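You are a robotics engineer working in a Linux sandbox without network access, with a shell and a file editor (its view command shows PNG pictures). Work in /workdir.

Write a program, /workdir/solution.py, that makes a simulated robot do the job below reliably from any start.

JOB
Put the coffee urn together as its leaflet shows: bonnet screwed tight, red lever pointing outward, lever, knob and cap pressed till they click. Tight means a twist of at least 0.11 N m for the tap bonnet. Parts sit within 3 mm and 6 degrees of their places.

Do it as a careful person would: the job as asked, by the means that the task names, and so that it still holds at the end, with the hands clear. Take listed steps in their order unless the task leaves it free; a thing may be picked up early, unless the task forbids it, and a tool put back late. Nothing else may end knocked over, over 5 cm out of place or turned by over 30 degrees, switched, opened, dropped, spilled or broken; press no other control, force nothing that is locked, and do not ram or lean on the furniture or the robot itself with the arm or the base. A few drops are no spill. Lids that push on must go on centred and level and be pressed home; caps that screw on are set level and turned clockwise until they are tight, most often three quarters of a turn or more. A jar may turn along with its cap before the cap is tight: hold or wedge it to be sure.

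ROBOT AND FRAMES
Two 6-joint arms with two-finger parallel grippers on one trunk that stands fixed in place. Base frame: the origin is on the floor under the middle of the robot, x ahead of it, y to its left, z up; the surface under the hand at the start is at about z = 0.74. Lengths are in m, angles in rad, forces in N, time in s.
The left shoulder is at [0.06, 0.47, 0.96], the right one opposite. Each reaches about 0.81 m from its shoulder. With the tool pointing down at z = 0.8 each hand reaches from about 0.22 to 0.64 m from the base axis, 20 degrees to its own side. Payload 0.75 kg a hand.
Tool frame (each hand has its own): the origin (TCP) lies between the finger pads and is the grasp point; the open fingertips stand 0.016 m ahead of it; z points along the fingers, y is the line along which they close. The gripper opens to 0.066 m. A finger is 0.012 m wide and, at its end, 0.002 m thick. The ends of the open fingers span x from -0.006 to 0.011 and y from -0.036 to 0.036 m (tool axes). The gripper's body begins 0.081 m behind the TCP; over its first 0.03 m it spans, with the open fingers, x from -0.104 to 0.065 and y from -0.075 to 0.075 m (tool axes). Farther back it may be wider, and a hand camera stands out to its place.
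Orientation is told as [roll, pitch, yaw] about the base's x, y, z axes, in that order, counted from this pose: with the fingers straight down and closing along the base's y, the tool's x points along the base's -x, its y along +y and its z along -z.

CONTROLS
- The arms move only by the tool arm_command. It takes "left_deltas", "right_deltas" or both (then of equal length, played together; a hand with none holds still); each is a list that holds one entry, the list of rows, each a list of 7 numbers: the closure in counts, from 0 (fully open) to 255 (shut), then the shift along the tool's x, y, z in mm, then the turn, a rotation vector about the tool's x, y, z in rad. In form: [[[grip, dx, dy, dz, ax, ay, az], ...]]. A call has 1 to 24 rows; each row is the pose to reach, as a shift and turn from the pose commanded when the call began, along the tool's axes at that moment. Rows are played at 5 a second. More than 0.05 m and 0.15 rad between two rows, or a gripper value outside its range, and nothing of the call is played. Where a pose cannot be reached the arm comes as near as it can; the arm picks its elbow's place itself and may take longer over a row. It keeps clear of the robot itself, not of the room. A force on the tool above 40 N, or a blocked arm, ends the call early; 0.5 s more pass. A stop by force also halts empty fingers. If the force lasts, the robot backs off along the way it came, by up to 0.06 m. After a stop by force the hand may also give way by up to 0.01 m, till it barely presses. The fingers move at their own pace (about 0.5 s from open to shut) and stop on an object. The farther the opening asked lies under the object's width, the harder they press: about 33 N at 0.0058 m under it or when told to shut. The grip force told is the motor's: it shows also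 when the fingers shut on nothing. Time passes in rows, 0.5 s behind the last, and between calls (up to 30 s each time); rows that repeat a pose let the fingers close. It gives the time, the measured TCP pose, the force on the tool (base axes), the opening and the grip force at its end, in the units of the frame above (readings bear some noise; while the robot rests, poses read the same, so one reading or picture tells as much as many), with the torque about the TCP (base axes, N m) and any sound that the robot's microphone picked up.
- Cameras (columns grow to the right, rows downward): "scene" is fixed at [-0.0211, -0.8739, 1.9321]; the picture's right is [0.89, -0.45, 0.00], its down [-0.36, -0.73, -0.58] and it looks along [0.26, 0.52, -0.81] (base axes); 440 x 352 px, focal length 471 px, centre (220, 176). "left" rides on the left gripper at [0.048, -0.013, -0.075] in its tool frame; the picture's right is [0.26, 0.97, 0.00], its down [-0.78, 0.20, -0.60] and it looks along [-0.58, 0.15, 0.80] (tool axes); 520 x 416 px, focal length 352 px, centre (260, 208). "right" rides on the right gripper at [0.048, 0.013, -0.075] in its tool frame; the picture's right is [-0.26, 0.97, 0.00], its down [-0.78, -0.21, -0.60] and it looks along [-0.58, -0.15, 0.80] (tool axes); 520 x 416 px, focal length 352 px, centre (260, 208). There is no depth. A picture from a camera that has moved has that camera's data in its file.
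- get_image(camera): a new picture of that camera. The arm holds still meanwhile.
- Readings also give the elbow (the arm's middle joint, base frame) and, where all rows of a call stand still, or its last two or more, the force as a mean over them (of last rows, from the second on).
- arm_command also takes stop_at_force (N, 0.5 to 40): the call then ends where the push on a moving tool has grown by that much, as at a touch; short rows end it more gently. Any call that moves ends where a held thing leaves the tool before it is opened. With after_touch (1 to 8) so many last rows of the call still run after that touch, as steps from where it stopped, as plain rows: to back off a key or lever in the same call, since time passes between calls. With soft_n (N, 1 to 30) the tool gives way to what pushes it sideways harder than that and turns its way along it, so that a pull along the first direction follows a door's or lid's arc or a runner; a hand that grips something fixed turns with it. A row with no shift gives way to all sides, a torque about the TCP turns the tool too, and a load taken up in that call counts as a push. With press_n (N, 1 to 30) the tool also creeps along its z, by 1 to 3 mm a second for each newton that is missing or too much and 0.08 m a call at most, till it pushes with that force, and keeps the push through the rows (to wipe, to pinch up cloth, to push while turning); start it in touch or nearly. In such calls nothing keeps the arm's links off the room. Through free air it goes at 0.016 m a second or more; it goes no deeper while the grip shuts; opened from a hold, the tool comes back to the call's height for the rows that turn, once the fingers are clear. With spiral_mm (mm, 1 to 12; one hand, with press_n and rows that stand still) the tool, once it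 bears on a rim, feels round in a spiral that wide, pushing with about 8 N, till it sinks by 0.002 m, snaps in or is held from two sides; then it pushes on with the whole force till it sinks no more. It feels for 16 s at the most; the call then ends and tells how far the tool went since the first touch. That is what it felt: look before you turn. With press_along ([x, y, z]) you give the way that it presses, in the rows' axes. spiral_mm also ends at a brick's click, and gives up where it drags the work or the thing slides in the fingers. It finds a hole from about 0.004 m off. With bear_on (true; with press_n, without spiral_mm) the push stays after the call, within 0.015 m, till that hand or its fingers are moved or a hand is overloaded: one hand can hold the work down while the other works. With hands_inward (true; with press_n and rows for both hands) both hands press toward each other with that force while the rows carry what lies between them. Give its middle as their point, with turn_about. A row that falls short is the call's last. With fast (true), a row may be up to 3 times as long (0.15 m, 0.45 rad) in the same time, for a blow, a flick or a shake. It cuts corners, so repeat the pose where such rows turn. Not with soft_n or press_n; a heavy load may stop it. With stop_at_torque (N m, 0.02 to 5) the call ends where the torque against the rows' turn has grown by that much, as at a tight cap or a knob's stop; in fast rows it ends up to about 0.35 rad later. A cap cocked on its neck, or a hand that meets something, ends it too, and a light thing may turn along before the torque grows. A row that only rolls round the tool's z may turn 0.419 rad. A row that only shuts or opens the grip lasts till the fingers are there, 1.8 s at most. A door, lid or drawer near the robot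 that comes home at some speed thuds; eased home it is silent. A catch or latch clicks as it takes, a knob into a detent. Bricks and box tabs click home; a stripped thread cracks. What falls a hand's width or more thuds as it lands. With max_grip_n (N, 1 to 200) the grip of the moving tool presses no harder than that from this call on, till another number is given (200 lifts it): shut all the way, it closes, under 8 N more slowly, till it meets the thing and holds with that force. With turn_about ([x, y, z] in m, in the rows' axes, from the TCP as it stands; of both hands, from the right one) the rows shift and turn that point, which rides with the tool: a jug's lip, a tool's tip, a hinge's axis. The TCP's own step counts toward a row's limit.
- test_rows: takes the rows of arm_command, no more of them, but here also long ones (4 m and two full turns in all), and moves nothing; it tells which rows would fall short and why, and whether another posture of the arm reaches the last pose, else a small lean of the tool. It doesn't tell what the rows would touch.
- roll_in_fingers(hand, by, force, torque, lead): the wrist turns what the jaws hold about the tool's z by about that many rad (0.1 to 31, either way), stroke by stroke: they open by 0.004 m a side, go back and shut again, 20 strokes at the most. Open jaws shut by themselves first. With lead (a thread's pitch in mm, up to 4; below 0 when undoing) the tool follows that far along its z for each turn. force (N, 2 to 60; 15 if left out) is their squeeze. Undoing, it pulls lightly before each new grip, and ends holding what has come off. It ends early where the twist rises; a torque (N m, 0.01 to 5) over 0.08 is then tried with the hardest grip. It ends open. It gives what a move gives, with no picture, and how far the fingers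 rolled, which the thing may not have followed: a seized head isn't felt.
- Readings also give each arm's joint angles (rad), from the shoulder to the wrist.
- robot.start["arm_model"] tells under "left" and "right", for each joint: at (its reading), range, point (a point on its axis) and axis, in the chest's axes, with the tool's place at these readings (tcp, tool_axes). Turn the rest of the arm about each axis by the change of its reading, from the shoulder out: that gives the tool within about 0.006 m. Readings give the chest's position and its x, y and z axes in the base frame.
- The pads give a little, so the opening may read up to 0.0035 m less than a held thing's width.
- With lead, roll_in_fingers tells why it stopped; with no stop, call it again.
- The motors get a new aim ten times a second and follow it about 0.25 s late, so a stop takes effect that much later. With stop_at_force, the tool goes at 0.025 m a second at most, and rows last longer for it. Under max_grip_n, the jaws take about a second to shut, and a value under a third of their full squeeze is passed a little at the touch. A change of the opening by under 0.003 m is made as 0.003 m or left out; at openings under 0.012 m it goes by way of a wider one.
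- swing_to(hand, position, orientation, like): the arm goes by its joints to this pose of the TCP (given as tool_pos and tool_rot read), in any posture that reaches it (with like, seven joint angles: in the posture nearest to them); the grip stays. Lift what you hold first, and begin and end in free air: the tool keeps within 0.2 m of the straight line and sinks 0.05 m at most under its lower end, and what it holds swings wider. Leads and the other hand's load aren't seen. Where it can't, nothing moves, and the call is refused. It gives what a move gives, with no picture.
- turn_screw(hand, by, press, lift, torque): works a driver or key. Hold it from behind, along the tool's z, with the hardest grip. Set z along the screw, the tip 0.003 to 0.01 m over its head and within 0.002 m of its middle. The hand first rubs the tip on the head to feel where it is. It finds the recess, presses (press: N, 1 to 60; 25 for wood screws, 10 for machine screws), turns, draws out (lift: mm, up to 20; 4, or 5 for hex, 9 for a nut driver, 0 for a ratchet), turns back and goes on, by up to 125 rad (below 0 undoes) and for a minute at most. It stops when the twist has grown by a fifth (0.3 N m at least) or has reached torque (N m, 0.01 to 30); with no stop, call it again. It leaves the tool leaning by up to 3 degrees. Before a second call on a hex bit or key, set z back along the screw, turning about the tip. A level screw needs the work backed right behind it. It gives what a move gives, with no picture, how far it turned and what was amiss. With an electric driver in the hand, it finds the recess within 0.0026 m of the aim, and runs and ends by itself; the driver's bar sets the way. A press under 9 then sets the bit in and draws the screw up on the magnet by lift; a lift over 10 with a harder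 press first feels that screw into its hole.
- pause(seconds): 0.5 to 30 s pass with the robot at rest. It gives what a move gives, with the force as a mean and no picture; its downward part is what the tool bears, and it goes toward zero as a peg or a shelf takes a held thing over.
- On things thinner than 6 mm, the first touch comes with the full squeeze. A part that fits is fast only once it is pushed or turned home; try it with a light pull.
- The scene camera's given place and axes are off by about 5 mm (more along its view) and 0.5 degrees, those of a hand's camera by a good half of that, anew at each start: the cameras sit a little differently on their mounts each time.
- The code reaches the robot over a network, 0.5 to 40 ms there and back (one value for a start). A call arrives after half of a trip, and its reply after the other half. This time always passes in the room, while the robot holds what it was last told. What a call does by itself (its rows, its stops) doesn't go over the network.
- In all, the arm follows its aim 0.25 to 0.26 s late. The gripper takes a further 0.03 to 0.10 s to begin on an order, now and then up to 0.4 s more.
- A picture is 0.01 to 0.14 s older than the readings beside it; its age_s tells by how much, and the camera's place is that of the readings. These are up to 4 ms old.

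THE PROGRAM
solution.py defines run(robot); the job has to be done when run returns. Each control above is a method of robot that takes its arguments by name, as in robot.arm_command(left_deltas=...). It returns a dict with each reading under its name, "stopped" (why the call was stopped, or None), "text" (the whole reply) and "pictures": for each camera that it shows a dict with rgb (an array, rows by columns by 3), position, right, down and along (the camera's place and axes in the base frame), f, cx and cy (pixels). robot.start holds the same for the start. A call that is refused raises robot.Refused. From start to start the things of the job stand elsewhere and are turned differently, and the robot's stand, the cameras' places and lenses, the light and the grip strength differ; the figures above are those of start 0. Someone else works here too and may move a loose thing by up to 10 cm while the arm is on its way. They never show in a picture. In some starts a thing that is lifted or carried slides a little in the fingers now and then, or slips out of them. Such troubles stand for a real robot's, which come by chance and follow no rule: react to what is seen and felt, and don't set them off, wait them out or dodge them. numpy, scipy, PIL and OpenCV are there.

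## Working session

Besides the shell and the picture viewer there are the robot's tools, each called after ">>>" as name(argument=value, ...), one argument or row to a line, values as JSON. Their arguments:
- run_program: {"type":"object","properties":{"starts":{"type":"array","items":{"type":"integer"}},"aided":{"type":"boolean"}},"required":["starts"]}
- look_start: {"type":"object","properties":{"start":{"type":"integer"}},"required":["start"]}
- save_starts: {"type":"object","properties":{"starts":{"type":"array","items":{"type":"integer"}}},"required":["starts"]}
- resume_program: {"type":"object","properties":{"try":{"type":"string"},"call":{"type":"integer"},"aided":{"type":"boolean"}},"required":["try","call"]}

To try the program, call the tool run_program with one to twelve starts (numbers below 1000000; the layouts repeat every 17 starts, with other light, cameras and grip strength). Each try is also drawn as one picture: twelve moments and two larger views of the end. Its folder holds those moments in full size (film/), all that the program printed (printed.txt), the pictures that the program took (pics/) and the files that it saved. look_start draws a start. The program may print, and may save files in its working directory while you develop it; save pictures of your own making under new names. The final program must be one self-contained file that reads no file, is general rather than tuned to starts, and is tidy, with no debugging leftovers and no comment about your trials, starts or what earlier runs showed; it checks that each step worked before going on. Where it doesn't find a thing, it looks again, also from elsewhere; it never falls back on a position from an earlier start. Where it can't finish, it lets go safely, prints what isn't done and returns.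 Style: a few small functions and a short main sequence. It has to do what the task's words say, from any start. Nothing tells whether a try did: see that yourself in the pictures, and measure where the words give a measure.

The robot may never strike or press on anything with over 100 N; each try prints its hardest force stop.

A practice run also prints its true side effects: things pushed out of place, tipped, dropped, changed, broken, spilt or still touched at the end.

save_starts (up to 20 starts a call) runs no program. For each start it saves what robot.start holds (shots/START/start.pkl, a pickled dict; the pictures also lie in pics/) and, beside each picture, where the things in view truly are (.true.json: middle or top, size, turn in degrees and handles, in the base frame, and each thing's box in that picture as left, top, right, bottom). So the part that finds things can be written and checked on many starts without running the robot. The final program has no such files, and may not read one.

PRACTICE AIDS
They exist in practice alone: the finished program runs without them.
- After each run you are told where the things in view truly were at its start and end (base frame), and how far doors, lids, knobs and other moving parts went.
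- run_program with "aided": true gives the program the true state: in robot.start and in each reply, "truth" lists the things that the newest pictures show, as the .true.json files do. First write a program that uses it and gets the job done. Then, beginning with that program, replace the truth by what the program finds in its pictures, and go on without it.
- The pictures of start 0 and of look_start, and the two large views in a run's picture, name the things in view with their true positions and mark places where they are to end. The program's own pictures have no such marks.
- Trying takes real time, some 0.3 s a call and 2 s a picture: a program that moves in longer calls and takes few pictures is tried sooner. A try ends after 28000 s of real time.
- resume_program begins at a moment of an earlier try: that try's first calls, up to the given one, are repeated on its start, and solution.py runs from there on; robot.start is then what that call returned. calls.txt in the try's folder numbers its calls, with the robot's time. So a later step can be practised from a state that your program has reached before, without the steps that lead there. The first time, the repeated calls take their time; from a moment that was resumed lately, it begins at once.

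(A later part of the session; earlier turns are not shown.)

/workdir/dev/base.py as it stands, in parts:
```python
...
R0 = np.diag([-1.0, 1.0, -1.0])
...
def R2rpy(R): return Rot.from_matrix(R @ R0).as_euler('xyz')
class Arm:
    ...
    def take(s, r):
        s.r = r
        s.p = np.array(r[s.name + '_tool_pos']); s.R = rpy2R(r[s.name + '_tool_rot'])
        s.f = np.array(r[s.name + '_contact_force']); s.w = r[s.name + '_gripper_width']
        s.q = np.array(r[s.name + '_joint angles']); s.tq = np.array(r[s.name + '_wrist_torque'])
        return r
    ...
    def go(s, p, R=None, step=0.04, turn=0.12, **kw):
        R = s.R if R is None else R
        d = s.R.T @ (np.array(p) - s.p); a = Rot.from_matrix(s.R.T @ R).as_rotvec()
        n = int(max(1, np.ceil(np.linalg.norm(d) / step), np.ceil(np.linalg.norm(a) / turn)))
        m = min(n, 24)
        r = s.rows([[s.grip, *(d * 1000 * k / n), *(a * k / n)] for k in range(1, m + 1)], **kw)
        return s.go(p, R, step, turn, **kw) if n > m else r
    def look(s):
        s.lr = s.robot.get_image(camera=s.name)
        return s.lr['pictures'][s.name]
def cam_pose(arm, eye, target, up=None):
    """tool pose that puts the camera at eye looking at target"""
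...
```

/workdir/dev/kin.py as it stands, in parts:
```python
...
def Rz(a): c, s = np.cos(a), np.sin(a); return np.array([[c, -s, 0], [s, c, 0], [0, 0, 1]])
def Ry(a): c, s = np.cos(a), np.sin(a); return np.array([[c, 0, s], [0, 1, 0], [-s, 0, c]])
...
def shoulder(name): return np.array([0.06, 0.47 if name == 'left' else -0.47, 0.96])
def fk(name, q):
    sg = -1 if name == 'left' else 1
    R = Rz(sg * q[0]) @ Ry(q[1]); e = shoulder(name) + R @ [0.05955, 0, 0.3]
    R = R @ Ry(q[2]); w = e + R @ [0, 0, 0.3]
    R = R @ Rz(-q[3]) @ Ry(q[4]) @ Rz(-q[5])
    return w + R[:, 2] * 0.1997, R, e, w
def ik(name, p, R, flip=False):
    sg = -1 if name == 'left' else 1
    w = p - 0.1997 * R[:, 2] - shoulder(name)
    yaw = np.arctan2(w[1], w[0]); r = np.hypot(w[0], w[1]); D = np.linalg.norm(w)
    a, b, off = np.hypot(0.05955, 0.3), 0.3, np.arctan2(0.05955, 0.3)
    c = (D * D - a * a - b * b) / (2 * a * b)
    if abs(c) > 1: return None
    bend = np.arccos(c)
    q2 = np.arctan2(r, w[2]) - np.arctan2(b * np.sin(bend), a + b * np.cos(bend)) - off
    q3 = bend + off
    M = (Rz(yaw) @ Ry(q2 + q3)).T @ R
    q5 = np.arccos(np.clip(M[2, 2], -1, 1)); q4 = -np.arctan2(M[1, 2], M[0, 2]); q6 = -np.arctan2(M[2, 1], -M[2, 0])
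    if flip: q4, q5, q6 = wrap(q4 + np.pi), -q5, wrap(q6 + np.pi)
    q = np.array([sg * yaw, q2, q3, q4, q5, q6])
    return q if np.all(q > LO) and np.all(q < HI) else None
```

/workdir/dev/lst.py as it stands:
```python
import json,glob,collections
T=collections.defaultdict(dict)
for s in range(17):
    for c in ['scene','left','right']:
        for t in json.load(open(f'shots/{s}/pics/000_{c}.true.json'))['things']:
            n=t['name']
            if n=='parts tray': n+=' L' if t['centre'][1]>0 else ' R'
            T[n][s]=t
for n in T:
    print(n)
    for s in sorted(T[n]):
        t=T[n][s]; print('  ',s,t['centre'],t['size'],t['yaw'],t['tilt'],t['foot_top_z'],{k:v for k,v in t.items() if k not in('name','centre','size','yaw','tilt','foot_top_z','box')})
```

```bash
cd /workdir; python3 - <<'E'
s=open('dev/kin.py').read()
s=s.replace("R = R @ Rz(-q[3]) @ Ry(q[4]) @ Rz(-q[5])","R = R @ Rz(sg * q[3]) @ Ry(q[4]) @ Rz(sg * q[5])")
s=s.replace("q4 = -np.arctan2(M[1, 2], M[0, 2]); q6 = -np.arctan2(M[2, 1], -M[2, 0])","q4 = sg * np.arctan2(M[1, 2], M[0, 2]); q6 = sg * np.arctan2(M[2, 1], -M[2, 0])")
open('dev/kin.py','w').write(s)
E
cat > dev/e1.py <<'E'
def best_view(name, tgt, n, dists):
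    best = None
    for dist in dists:
        for az in (-0.4, -0.2, 0, 0.2, 0.4):
            for el in (0.5, 0.7, 0.9):
                d = Rz(az) @ n * np.cos(el) + [0, 0, np.sin(el)]
                eye = tgt + d * dist
                for ro in np.arange(-3, 3.1, 0.25):
                    up = Rot.from_rotvec(-d * ro).as_matrix() @ [0, 0, 1]
                    p, R = cam_pose(name, eye, tgt + R_off(up, d) * dist * 0.2, up)
                    q = ik(name, p, R)
                    if q is None or q[2] < 0.45 or p[2] < 0.95 or abs(q[5]) > 2.8 or abs(q[3]) > 2: continue
                    body = [p + R @ [x, y, z] for x in (-.11, .07) for y in (-.08, .08) for z in (-.08, -.15)]
                    if min(b[2] for b in body) < 0.95: continue
                    if min((b - tgt) @ (n * 0.85 + [0, 0, 0.5]) for b in body + [p]) < 0.06: continue
                    c = dist + 0.08 * abs(az) + 0.05 * abs(el - 0.55) + 0.002 * abs(ro)
                    if best is None or c < best[0]: best = (c, p, R, q, dist, az, el, ro)
    return best
def R_off(up, d):
    u = up - d * (up @ d); return u / np.linalg.norm(u)
def run(robot):
    A = Arm(robot, 'right'); L = Arm(robot, 'left')
    r = L.go([0.3, 0.35, 1.05])
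    r = A.go([0.36, -0.2, 1.1])
    c = np.array([0.821, -0.055, 0.873]); u = np.array([-np.sin(.297), np.cos(.297), 0]); n = np.array([-np.cos(.297), -np.sin(.297), 0])
    for arm, ys in ((A, (-0.14, -0.03)), (L, (0.14, 0.05))):
        for y in ys:
            for z in (0.05, -0.06):
                tgt = c + u * y + np.array([0, 0, z]) - n * z * 0.6 + n * 0.02
                b = best_view(arm.name, tgt, n, (0.17, 0.2, 0.24, 0.28, 0.32))
                print(b and b[4:], b and b[3])
                if b is None or robot is None: continue
                try:
                    arm.take(robot.swing_to(hand=arm.name, position=list(b[1]), orientation=list(R2rpy(b[2])), like=list(np.insert(b[3], 2, 0))))
                    print(arm.p - b[1], arm.q)
                    arm.look()
                except robot.Refused as e: print(e)
        if arm is A: A.take(robot.swing_to(hand='right', position=[0.3, -0.4, 1.05], orientation=[0, 0, 0]))
    print(arm.lr.keys(), arm.lr['text'])
E
cat dev/kin.py dev/base.py dev/e1.py > solution.py
```

```text
(no output)
```

>>> run_program(
  starts=[0],
)

```text
start 0: the program ran to its end; ended at 18 s after 19 calls; force stops 0; side effects: none; picture: runs/005_start0/film.png
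truly, at the start (base frame, m): coffee urn middle [0.494, -0.076, 0.827], turned -97.0 degrees; pump tube middle [0.371, -0.421, 0.817], turned 15.0 degrees; grounds basket middle [0.5, -0.32, 0.768], turned -90.0 degrees; water spreader middle [0.286, 0.265, 0.762], turned 107.0 degrees; urn lid middle [0.483, 0.267, 0.763], turned -113.0 degrees; tap plunger middle [0.406, -0.269, 0.777], turned -123.0 degrees; gauge seal middle [0.27, -0.444, 0.757], turned 33.0 degrees; gauge tube middle [0.455, -0.45, 0.805], turned -90.0 degrees; sight knob middle [0.336, 0.423, 0.754], turned -78.0 degrees; tap bonnet middle [0.301, -0.55, 0.757], turned -53.0 degrees; tap lever middle [0.274, -0.238, 0.754], turned 176.0 degrees; gauge cap middle [0.286, -0.401, 0.752], turned 6.0 degrees; parts tray middle [0.42, 0.265, 0.746], turned -90.0 degrees; parts tray middle [0.42, -0.365, 0.755], turned -90.0 degrees
truly, at the end (base frame, m): coffee urn middle [0.494, -0.076, 0.827], turned -97.0 degrees; pump tube middle [0.371, -0.421, 0.817], turned 15.0 degrees; grounds basket middle [0.5, -0.32, 0.768], turned -90.0 degrees; water spreader middle [0.286, 0.265, 0.762], turned 107.0 degrees; urn lid middle [0.483, 0.267, 0.763], turned -113.0 degrees; tap plunger middle [0.406, -0.269, 0.777], turned -123.0 degrees; tap spring middle [0.521, -0.402, 0.752], turned -83.0 degrees; gauge seal middle [0.27, -0.444, 0.757], turned 33.0 degrees; gauge tube middle [0.455, -0.45, 0.805], turned -90.0 degrees; sight knob middle [0.336, 0.423, 0.754], turned -78.0 degrees; tap bonnet middle [0.301, -0.55, 0.757], turned -53.0 degrees; tap lever middle [0.274, -0.238, 0.754], turned 176.0 degrees; gauge cap middle [0.286, -0.401, 0.752], turned 6.0 degrees; coffee urn leaflet middle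 [0.821, -0.055, 0.873], turned -73.0 degrees; parts tray middle [0.42, -0.365, 0.755], turned -90.0 degrees; parts tray middle [0.42, 0.265, 0.746], turned -90.0 degrees
(0.24, 0, 0.5, np.float64(1.5)) [0.1852144  0.92660052 0.65911628 0.8484399  0.75330674 0.47353462]
[-0.00212147 -0.00351184 -0.0148948 ] [0.182 0.932 0.    0.679 0.838 0.761 0.476]
(0.28, 0, 0.9, np.float64(1.5)) [0.18445033 0.89860259 0.6456165  0.58107129 1.0897971  0.83279624]
[-0.0018526  -0.00164937 -0.02721177] [0.182 0.932 0.    0.658 0.583 1.093 0.831]
(0.24, 0, 0.5, np.float64(1.5)) [0.37687977 0.91400614 0.68324946 0.6922972  0.61095078 0.67900577]
[-0.00202965  0.00290409 -0.0168948 ] [0.382 0.934 0.    0.684 0.684 0.62  0.689]
(0.28, 0, 0.9, np.float64(1.5)) [0.37742802 0.88558771 0.67038637 0.4816476  0.9815773  1.01923812]
[-0.00306078 -0.00073343 -0.03691177] [0.379 0.93  0.    0.686 0.48  0.981 1.018]
(0.24, 0, 0.5, np.float64(-1.25)) [ 0.71307219  0.97334807  0.49827781 -0.56616853  0.83387315  1.95702349]
[-0.00117295  0.00139272 -0.01451855] [ 0.712  0.977  0.     0.525 -0.564  0.833  1.958]
(0.28, 0, 0.9, np.float64(-1.5)) [ 0.73161364  0.87087138  0.69829418 -0.31246432  0.87359798  2.22704621]
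[-0.00034601  0.00044881 -0.02961177] [ 0.731  0.915  0.     0.696 -0.314  0.874  2.218]
(0.28, -0.2, 0.5, np.float64(-1.75)) [ 0.780425    0.98486286  0.5544959  -0.74446502  0.56796946  2.51182048]
[-0.0017505   0.00051544 -0.01573242] [ 0.78   0.99   0.     0.576 -0.733  0.572  2.508]
(0.32, -0.2, 0.7, np.float64(-1.25)) [ 0.83188106  0.9702156   0.52921091 -0.31138618  0.88297619  1.82956742]
[-0.00115099  0.00010724 -0.02454009] [ 0.833  0.993  0.     0.55  -0.314  0.871  1.838]
dict_keys(['stopped', 'text', 'taken', 'pictures']) taken
```

```bash
cd /workdir; ls runs/005_start0/pics; cat > dev/upr.py <<'E'
import sys,json,numpy as np,cv2
from PIL import Image
def upright(fn,scale=2):
    c=json.load(open(fn[:-4]+'.json')); im=np.array(Image.open(fn).convert('RGB'))
    a=np.degrees(np.arctan2(c['right'][2],-c['down'][2]))
    S=int(560*scale)
    M=cv2.getRotationMatrix2D((260,208),a,scale); M[:,2]+=[S/2-260,S/2-208]
    return cv2.warpAffine(im,M,(S,S),flags=cv2.INTER_CUBIC)
if __name__=='__main__':
    ims=[upright(f,float(sys.argv[2])) for f in sys.argv[3:]]
    n=2 if len(ims)>1 else 1
    while len(ims)%n: ims.append(ims[0]*0)
    Image.fromarray(np.vstack([np.hstack(ims[i:i+n]) for i in range(0,len(ims),n)])).save(sys.argv[1])
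E
python3 dev/upr.py view/a.png 1.8 $(ls runs/005_start0/pics/*right.png | tail -4);python3 dev/upr.py view/b.png 1.8 $(ls runs/005_start0/pics/*left.png | tail -4)
```

```text
000_left.json
000_left.png
000_right.json
000_right.png
000_scene.json
000_scene.png
004_right.json
004_right.png
007_right.json
007_right.png
009_right.json
009_right.png
011_right.json
011_right.png
015_left.json
015_left.png
017_left.json
017_left.png
020_left.json
020_left.png
022_left.json
022_left.png
```

View /workdir/view/a.png

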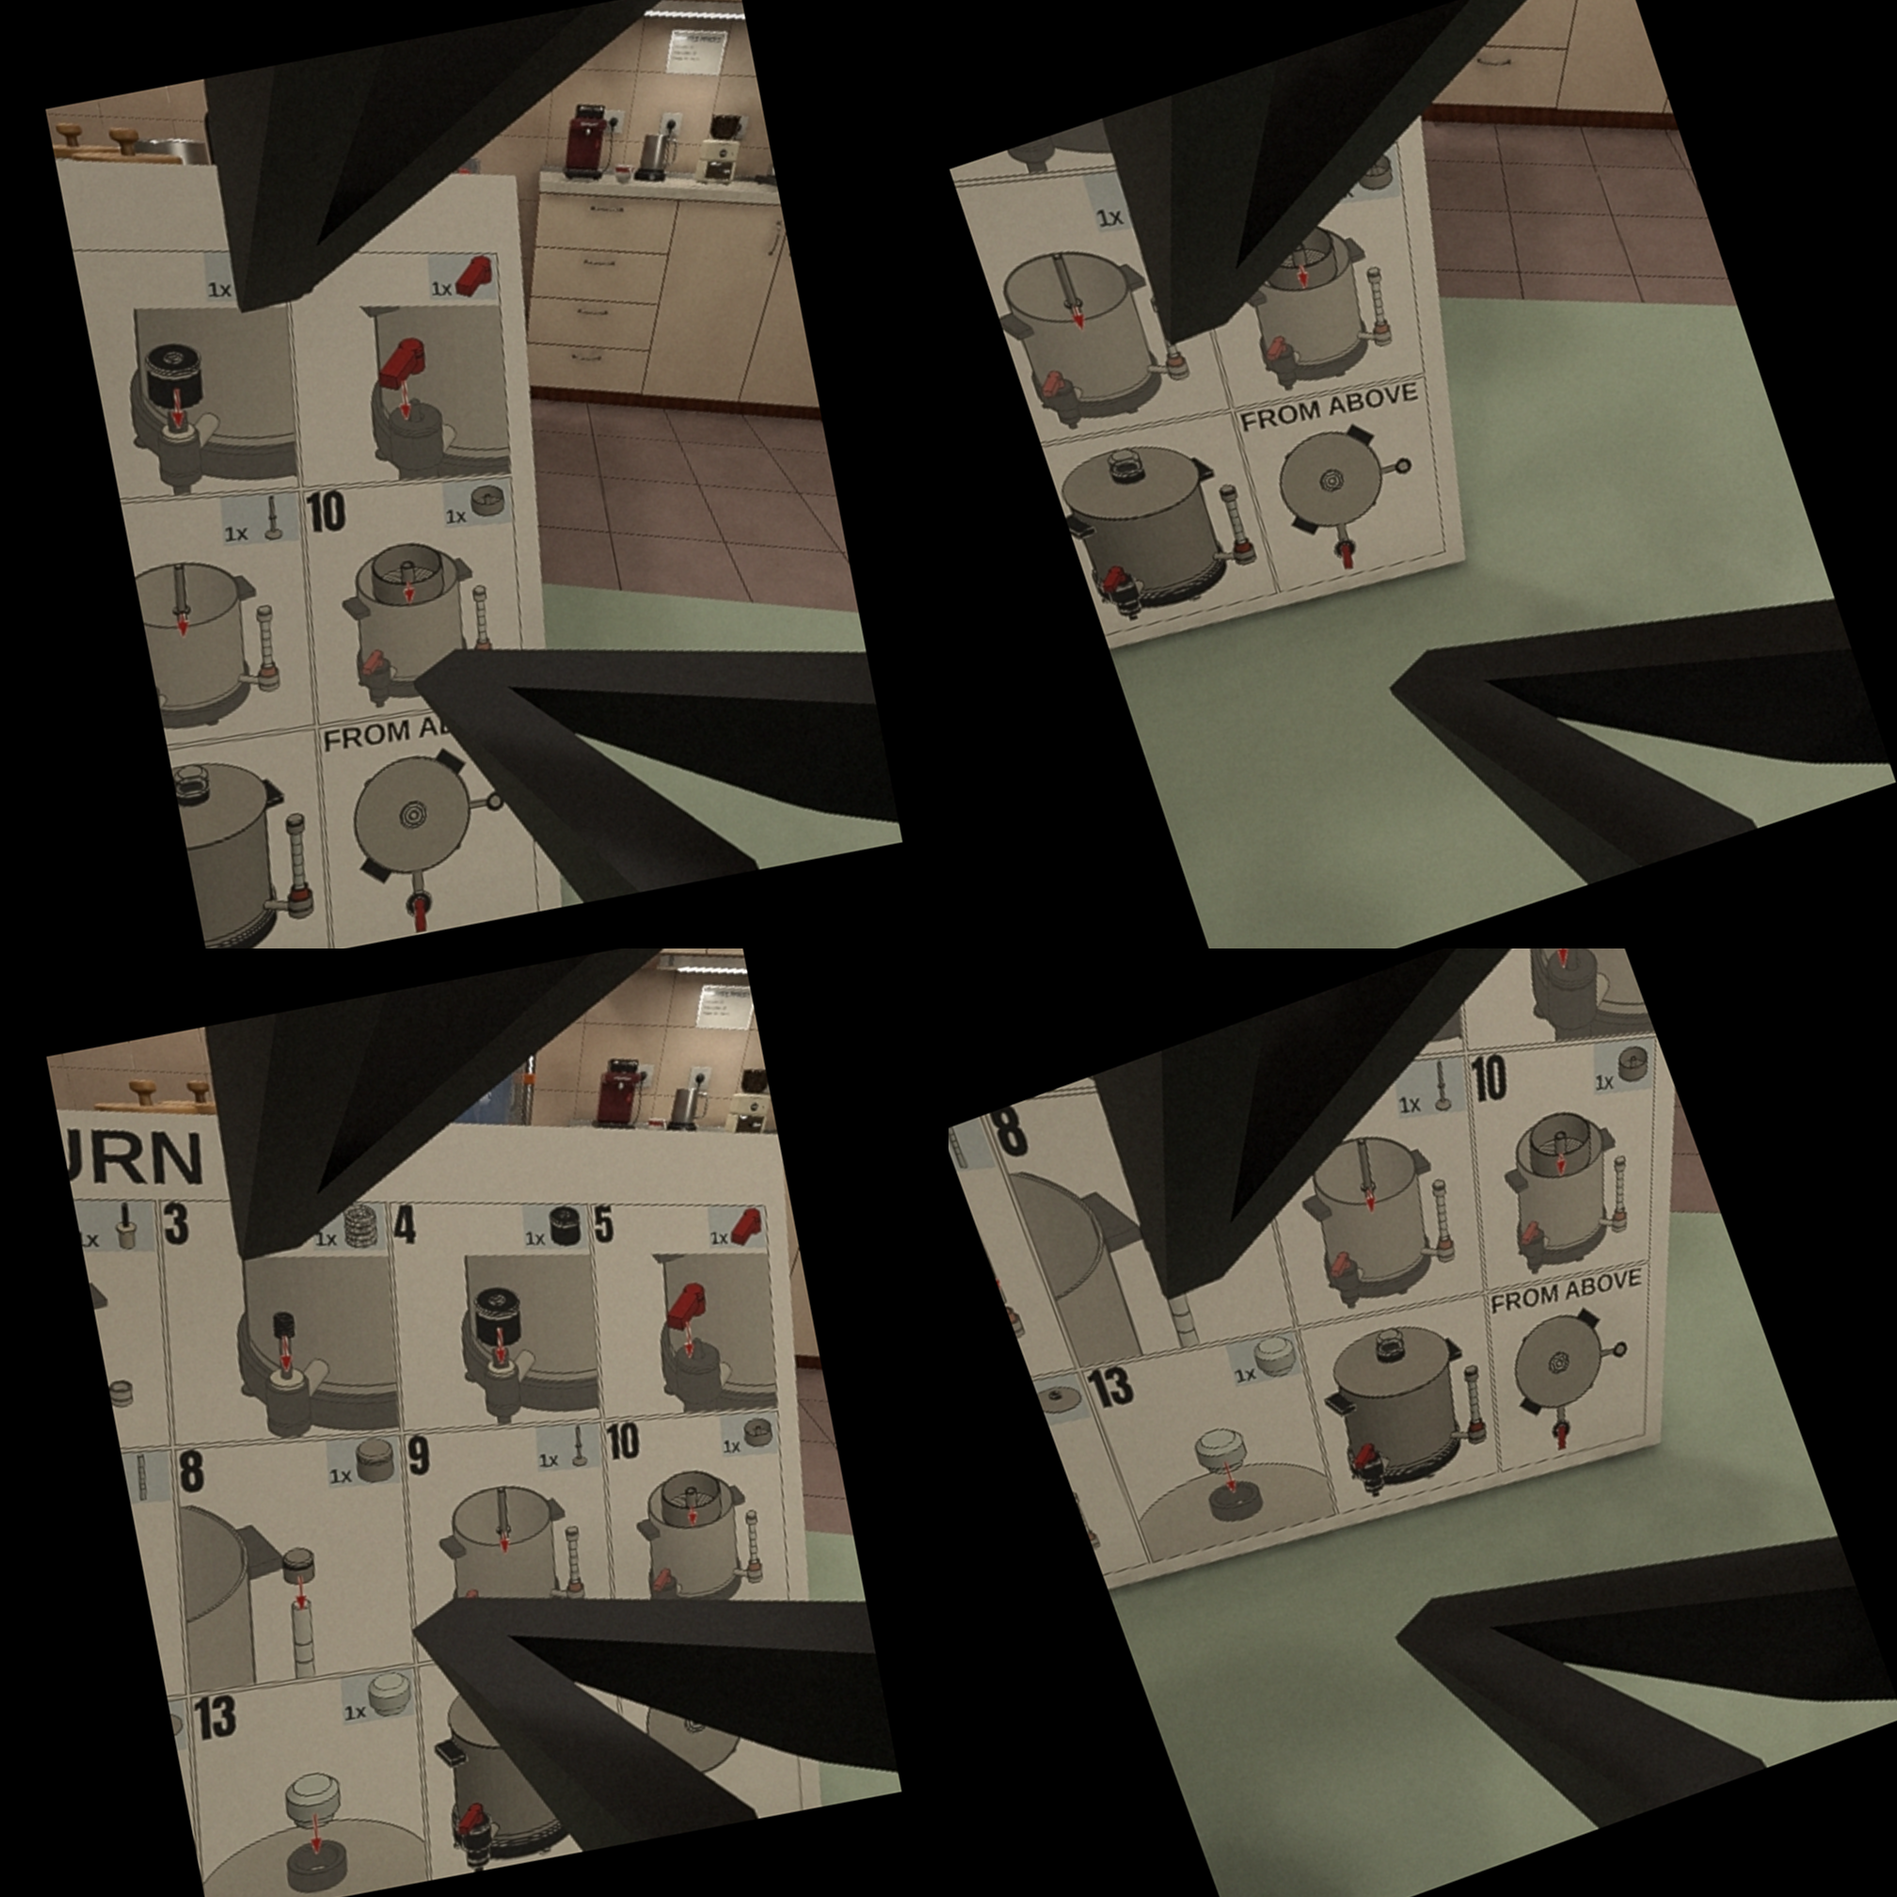

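View /workdir/view/b.png

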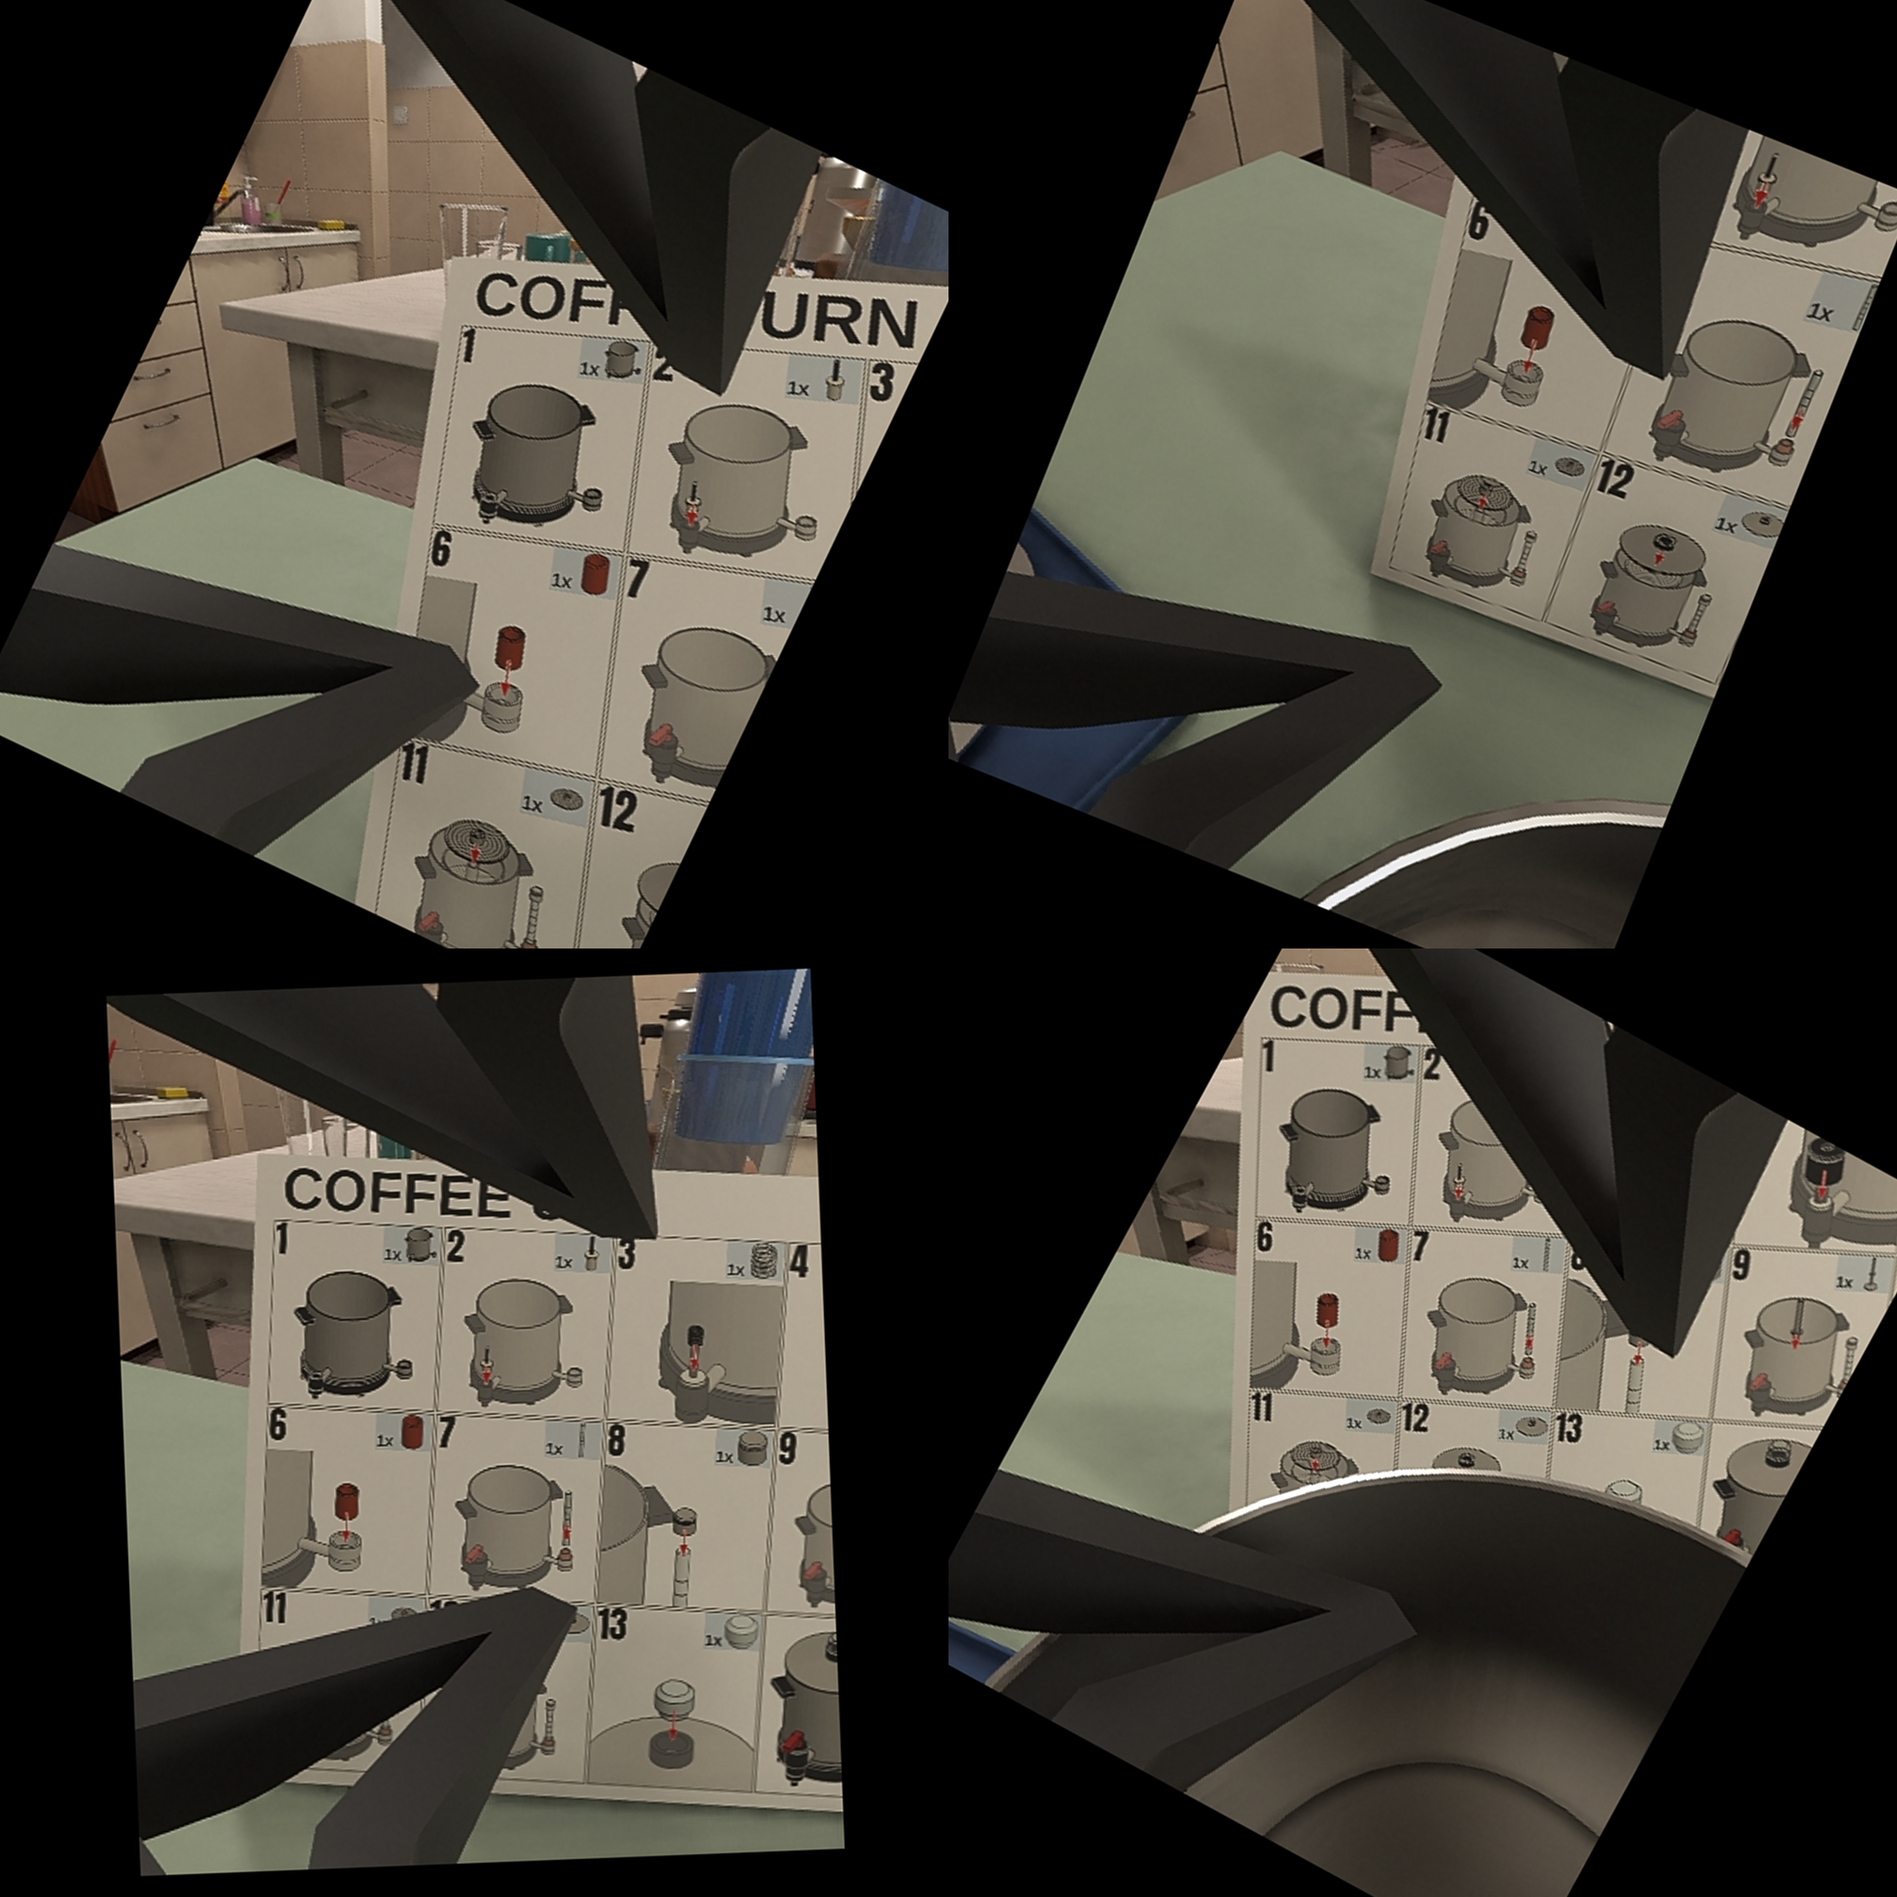

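```bash
cd /workdir
cat > dev/e2.py <<'E'
def pose_for(name, tgt, tilt, az, back, roll=0.0, grip_side=0):
    """tool aimed so the camera sees tgt; az = heading of the lean"""
    R = Rz(az) @ Ry(-tilt) @ R0 @ Rz(roll)
    sg = 1 if name == 'left' else -1
    along = R @ np.array([-0.58, 0.15 * sg, 0.80]); down = R @ np.array([-0.78, 0.2 * sg, -0.6])
    return np.array(tgt) - along * back + down * back * 0.12, R
def swing(arm, p, R):
    q = ik(arm.name, p, R)
    if q is None: print('no ik', p); return False
    try: arm.take(arm.robot.swing_to(hand=arm.name, position=list(p), orientation=list(R2rpy(R)), like=list(np.insert(q, 2, 0))))
    except arm.robot.Refused as e: print(e); return False
    return True
def head(name, p):
    d = np.array(p) - shoulder(name); return np.arctan2(d[1], d[0])
LOG = []
def snap(arm, tag):
    pic = arm.look()
    LOG.append(dict(tag=tag, arm=arm.name, pic=pic, r={k: v for k, v in arm.r.items() if k not in ('pictures',)}, truth=arm.lr.get('truth')))
def run(robot):
    A = Arm(robot, 'right'); L = Arm(robot, 'left')
    swing(L, np.array([0.3, 0.4, 1.05]), R0)
    swing(A, np.array([0.3, -0.3, 1.05]), R0)
    T = {t['name']: np.array(t['centre']) for t in robot.start['truth']}
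    T['tap spring'] = np.array([0.521, -0.402, 0.752])
    def visit(arm, name, c, views):
        for tilt, daz, back in views:
            p, R = pose_for(arm.name, c, tilt, head(arm.name, c) + daz, back)
            hi = p.copy(); hi[2] = 1.0
            cur = arm.p.copy(); cur[2] = 1.0
            if ik(arm.name, p, R) is None: print('skip', name); continue
            arm.go(cur, arm.R)
            if swing(arm, hi, R): swing(arm, p, R); arm.go(p, R); snap(arm, name)
    for n in ['tap lever', 'tap plunger', 'gauge cap', 'gauge seal', 'tap bonnet']:
        visit(A, n, T[n], [(0.5, 0, 0.06), (-0.3, 0, 0.06)] if n != 'tap plunger' else [(0.5, -0.5, 0.1), (-0.3, 0, 0.09)])
    visit(A, 'pump', T['pump tube'] + [0, 0, 0.01], [(0.3, 0, 0.15), (0, 0.3, 0.17)])
    visit(A, 'tube', T['gauge tube'], [(0.0, 0, 0.15)])
    visit(A, 'basket', T['grounds basket'], [(0.0, 0.3, 0.17), (-0.4, 0.3, 0.16)])
    visit(A, 'spring', T['tap spring'], [(-0.3, 0, 0.15)])
    u = T['coffee urn']
    visit(A, 'tap', u + [-0.1, 0.04, -0.03], [(0.5, -0.3, 0.08), (0.1, -0.3, 0.14), (0.3, -0.3, 0.22)])
    visit(A, 'gauge', u + [0.02, -0.1, -0.04], [(0.5, 0.3, 0.1), (0.1, 0.3, 0.18)])
    visit(A, 'urn', u + [0.03, 0.02, 0.07], [(0.0, 0, 0.18), (0.3, 0, 0.2), (-0.2, 0, 0.2)])
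    swing(A, np.array([0.3, -0.3, 1.05]), R0)
    visit(L, 'urn', u + [0.03, 0.02, 0.07], [(0.0, 0, 0.2), (0.3, 0, 0.25)])
    visit(L, 'tap', u + [-0.1, 0.04, -0.03], [(0.5, 0.3, 0.08), (0.3, 0.3, 0.22)])
    for n in ['sight knob', 'water spreader', 'urn lid']:
        visit(L, n, T[n], [(0.5, 0, 0.08), (-0.3, 0, 0.08)])
    pickle.dump(LOG, open('log.pkl', 'wb'))
E
cat dev/kin.py dev/base.py dev/e2.py > solution.py
```

```text
(no output)
```

>>> run_program(
  starts=[0],
  aided=true,
)

```text
start 0: the program ran to its end; ended at 120 s after 133 calls; force stops 0; side effects: none; picture: runs/006_start0/film.png
truly, at the start (base frame, m): coffee urn middle [0.494, -0.076, 0.827], turned -97.0 degrees; pump tube middle [0.371, -0.421, 0.817], turned 15.0 degrees; grounds basket middle [0.5, -0.32, 0.768], turned -90.0 degrees; water spreader middle [0.286, 0.265, 0.762], turned 107.0 degrees; urn lid middle [0.483, 0.267, 0.763], turned -113.0 degrees; tap plunger middle [0.406, -0.269, 0.777], turned -123.0 degrees; gauge seal middle [0.27, -0.444, 0.757], turned 33.0 degrees; gauge tube middle [0.455, -0.45, 0.805], turned -90.0 degrees; sight knob middle [0.336, 0.423, 0.754], turned -78.0 degrees; tap bonnet middle [0.301, -0.55, 0.757], turned -53.0 degrees; tap lever middle [0.274, -0.238, 0.754], turned 176.0 degrees; gauge cap middle [0.286, -0.401, 0.752], turned 6.0 degrees; parts tray middle [0.42, 0.265, 0.746], turned -90.0 degrees; parts tray middle [0.42, -0.365, 0.755], turned -90.0 degrees
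truly, at the end (base frame, m): coffee urn middle [0.494, -0.076, 0.827], turned -97.0 degrees; pump tube middle [0.371, -0.421, 0.817], turned 15.0 degrees; grounds basket middle [0.5, -0.32, 0.768], turned -90.0 degrees; water spreader middle [0.286, 0.265, 0.762], turned 107.0 degrees; urn lid middle [0.483, 0.267, 0.763], turned -113.0 degrees; tap plunger middle [0.406, -0.269, 0.777], turned -123.0 degrees; tap spring middle [0.521, -0.402, 0.752], turned -83.0 degrees; gauge seal middle [0.27, -0.444, 0.757], turned 33.0 degrees; gauge tube middle [0.455, -0.45, 0.805], turned -90.0 degrees; sight knob middle [0.336, 0.423, 0.754], turned -78.0 degrees; tap bonnet middle [0.301, -0.55, 0.757], turned -53.0 degrees; tap lever middle [0.274, -0.238, 0.754], turned 176.0 degrees; gauge cap middle [0.286, -0.401, 0.752], turned 6.0 degrees; parts tray middle [0.42, 0.265, 0.746], turned -90.0 degrees; parts tray middle [0.42, -0.365, 0.755], turned -90.0 degrees
skip tap lever
skip gauge cap
skip gauge seal
skip tap bonnet
skip urn
skip urn
skip urn
skip sight knob
it found no way there; nothing moved
```

```bash
cd /workdir; ls runs/006_start0; cat > dev/sheet.py <<'E'
import numpy as np, cv2
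from PIL import Image
def sheet(ims, fn, cols=4, labels=None):
    h=max(i.shape[0] for i in ims); w=max(i.shape[1] for i in ims); rows=(len(ims)+cols-1)//cols
    M=np.zeros((rows*h,cols*w,3),np.uint8)
    for k,i in enumerate(ims):
        i=np.ascontiguousarray(i).copy()
        if i.ndim==2: i=np.dstack([i]*3)
        if labels: cv2.putText(i,str(labels[k]),(3,14),0,0.5,(255,255,0),1,cv2.LINE_AA)
        M[k//cols*h:k//cols*h+i.shape[0],k%cols*w:k%cols*w+i.shape[1]]=i
    Image.fromarray(M).save(fn)
def gam(im,g=0.7): return (255*(im/255.)**g).astype(np.uint8)
E
python3 -c "
import sys,pickle; sys.path.insert(0,'dev')
from sheet import *
L=pickle.load(open('runs/006_start0/log.pkl','rb'))
print(len(L),[l['tag'] for l in L]); print(L[0]['pic'].keys(), L[0]['pic']['position'],L[0]['pic']['f'], L[0]['r'].keys())
sheet([gam(l['pic']['rgb'][::-1,::-1]) for l in L[:12]],'view/a.png',4,[f'{i} '+l['tag'] for i,l in enumerate(L[:12])])
sheet([gam(l['pic']['rgb'][::-1,::-1]) for l in L[12:]],'view/b.png',4,[f'{i+12} '+l['tag'] for i,l in enumerate(L[12:])])
"
```

```text
calls.txt
film
film.png
log.pkl
pics
printed.txt
solution.py
26 ['tap lever', 'tap plunger', 'tap plunger', 'gauge cap', 'gauge seal', 'tap bonnet', 'pump', 'pump', 'tube', 'basket', 'basket', 'spring', 'tap', 'tap', 'tap', 'gauge', 'gauge', 'urn', 'urn', 'tap', 'tap', 'sight knob', 'water spreader', 'water spreader', 'urn lid', 'urn lid']
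dict_keys(['position', 'right', 'down', 'along', 'f', 'cx', 'cy', 'age_s', 'rgb']) [ 0.2349 -0.251   0.8964] 352.3 dict_keys(['stopped', 'text', 't', 'left_tool_pos', 'left_tool_rot', 'left_contact_force', 'left_wrist_torque', 'left_gripper_width', 'left_grasp_force', 'left_joint angles', 'left_elbow', 'right_tool_pos', 'right_tool_rot', 'right_contact_force', 'right_wrist_torque', 'right_gripper_width', 'right_grasp_force', 'right_joint angles', 'right_elbow', "right joints allow a turn about the tool's z of", 'chest position', 'chest axes', 'truth'])
```

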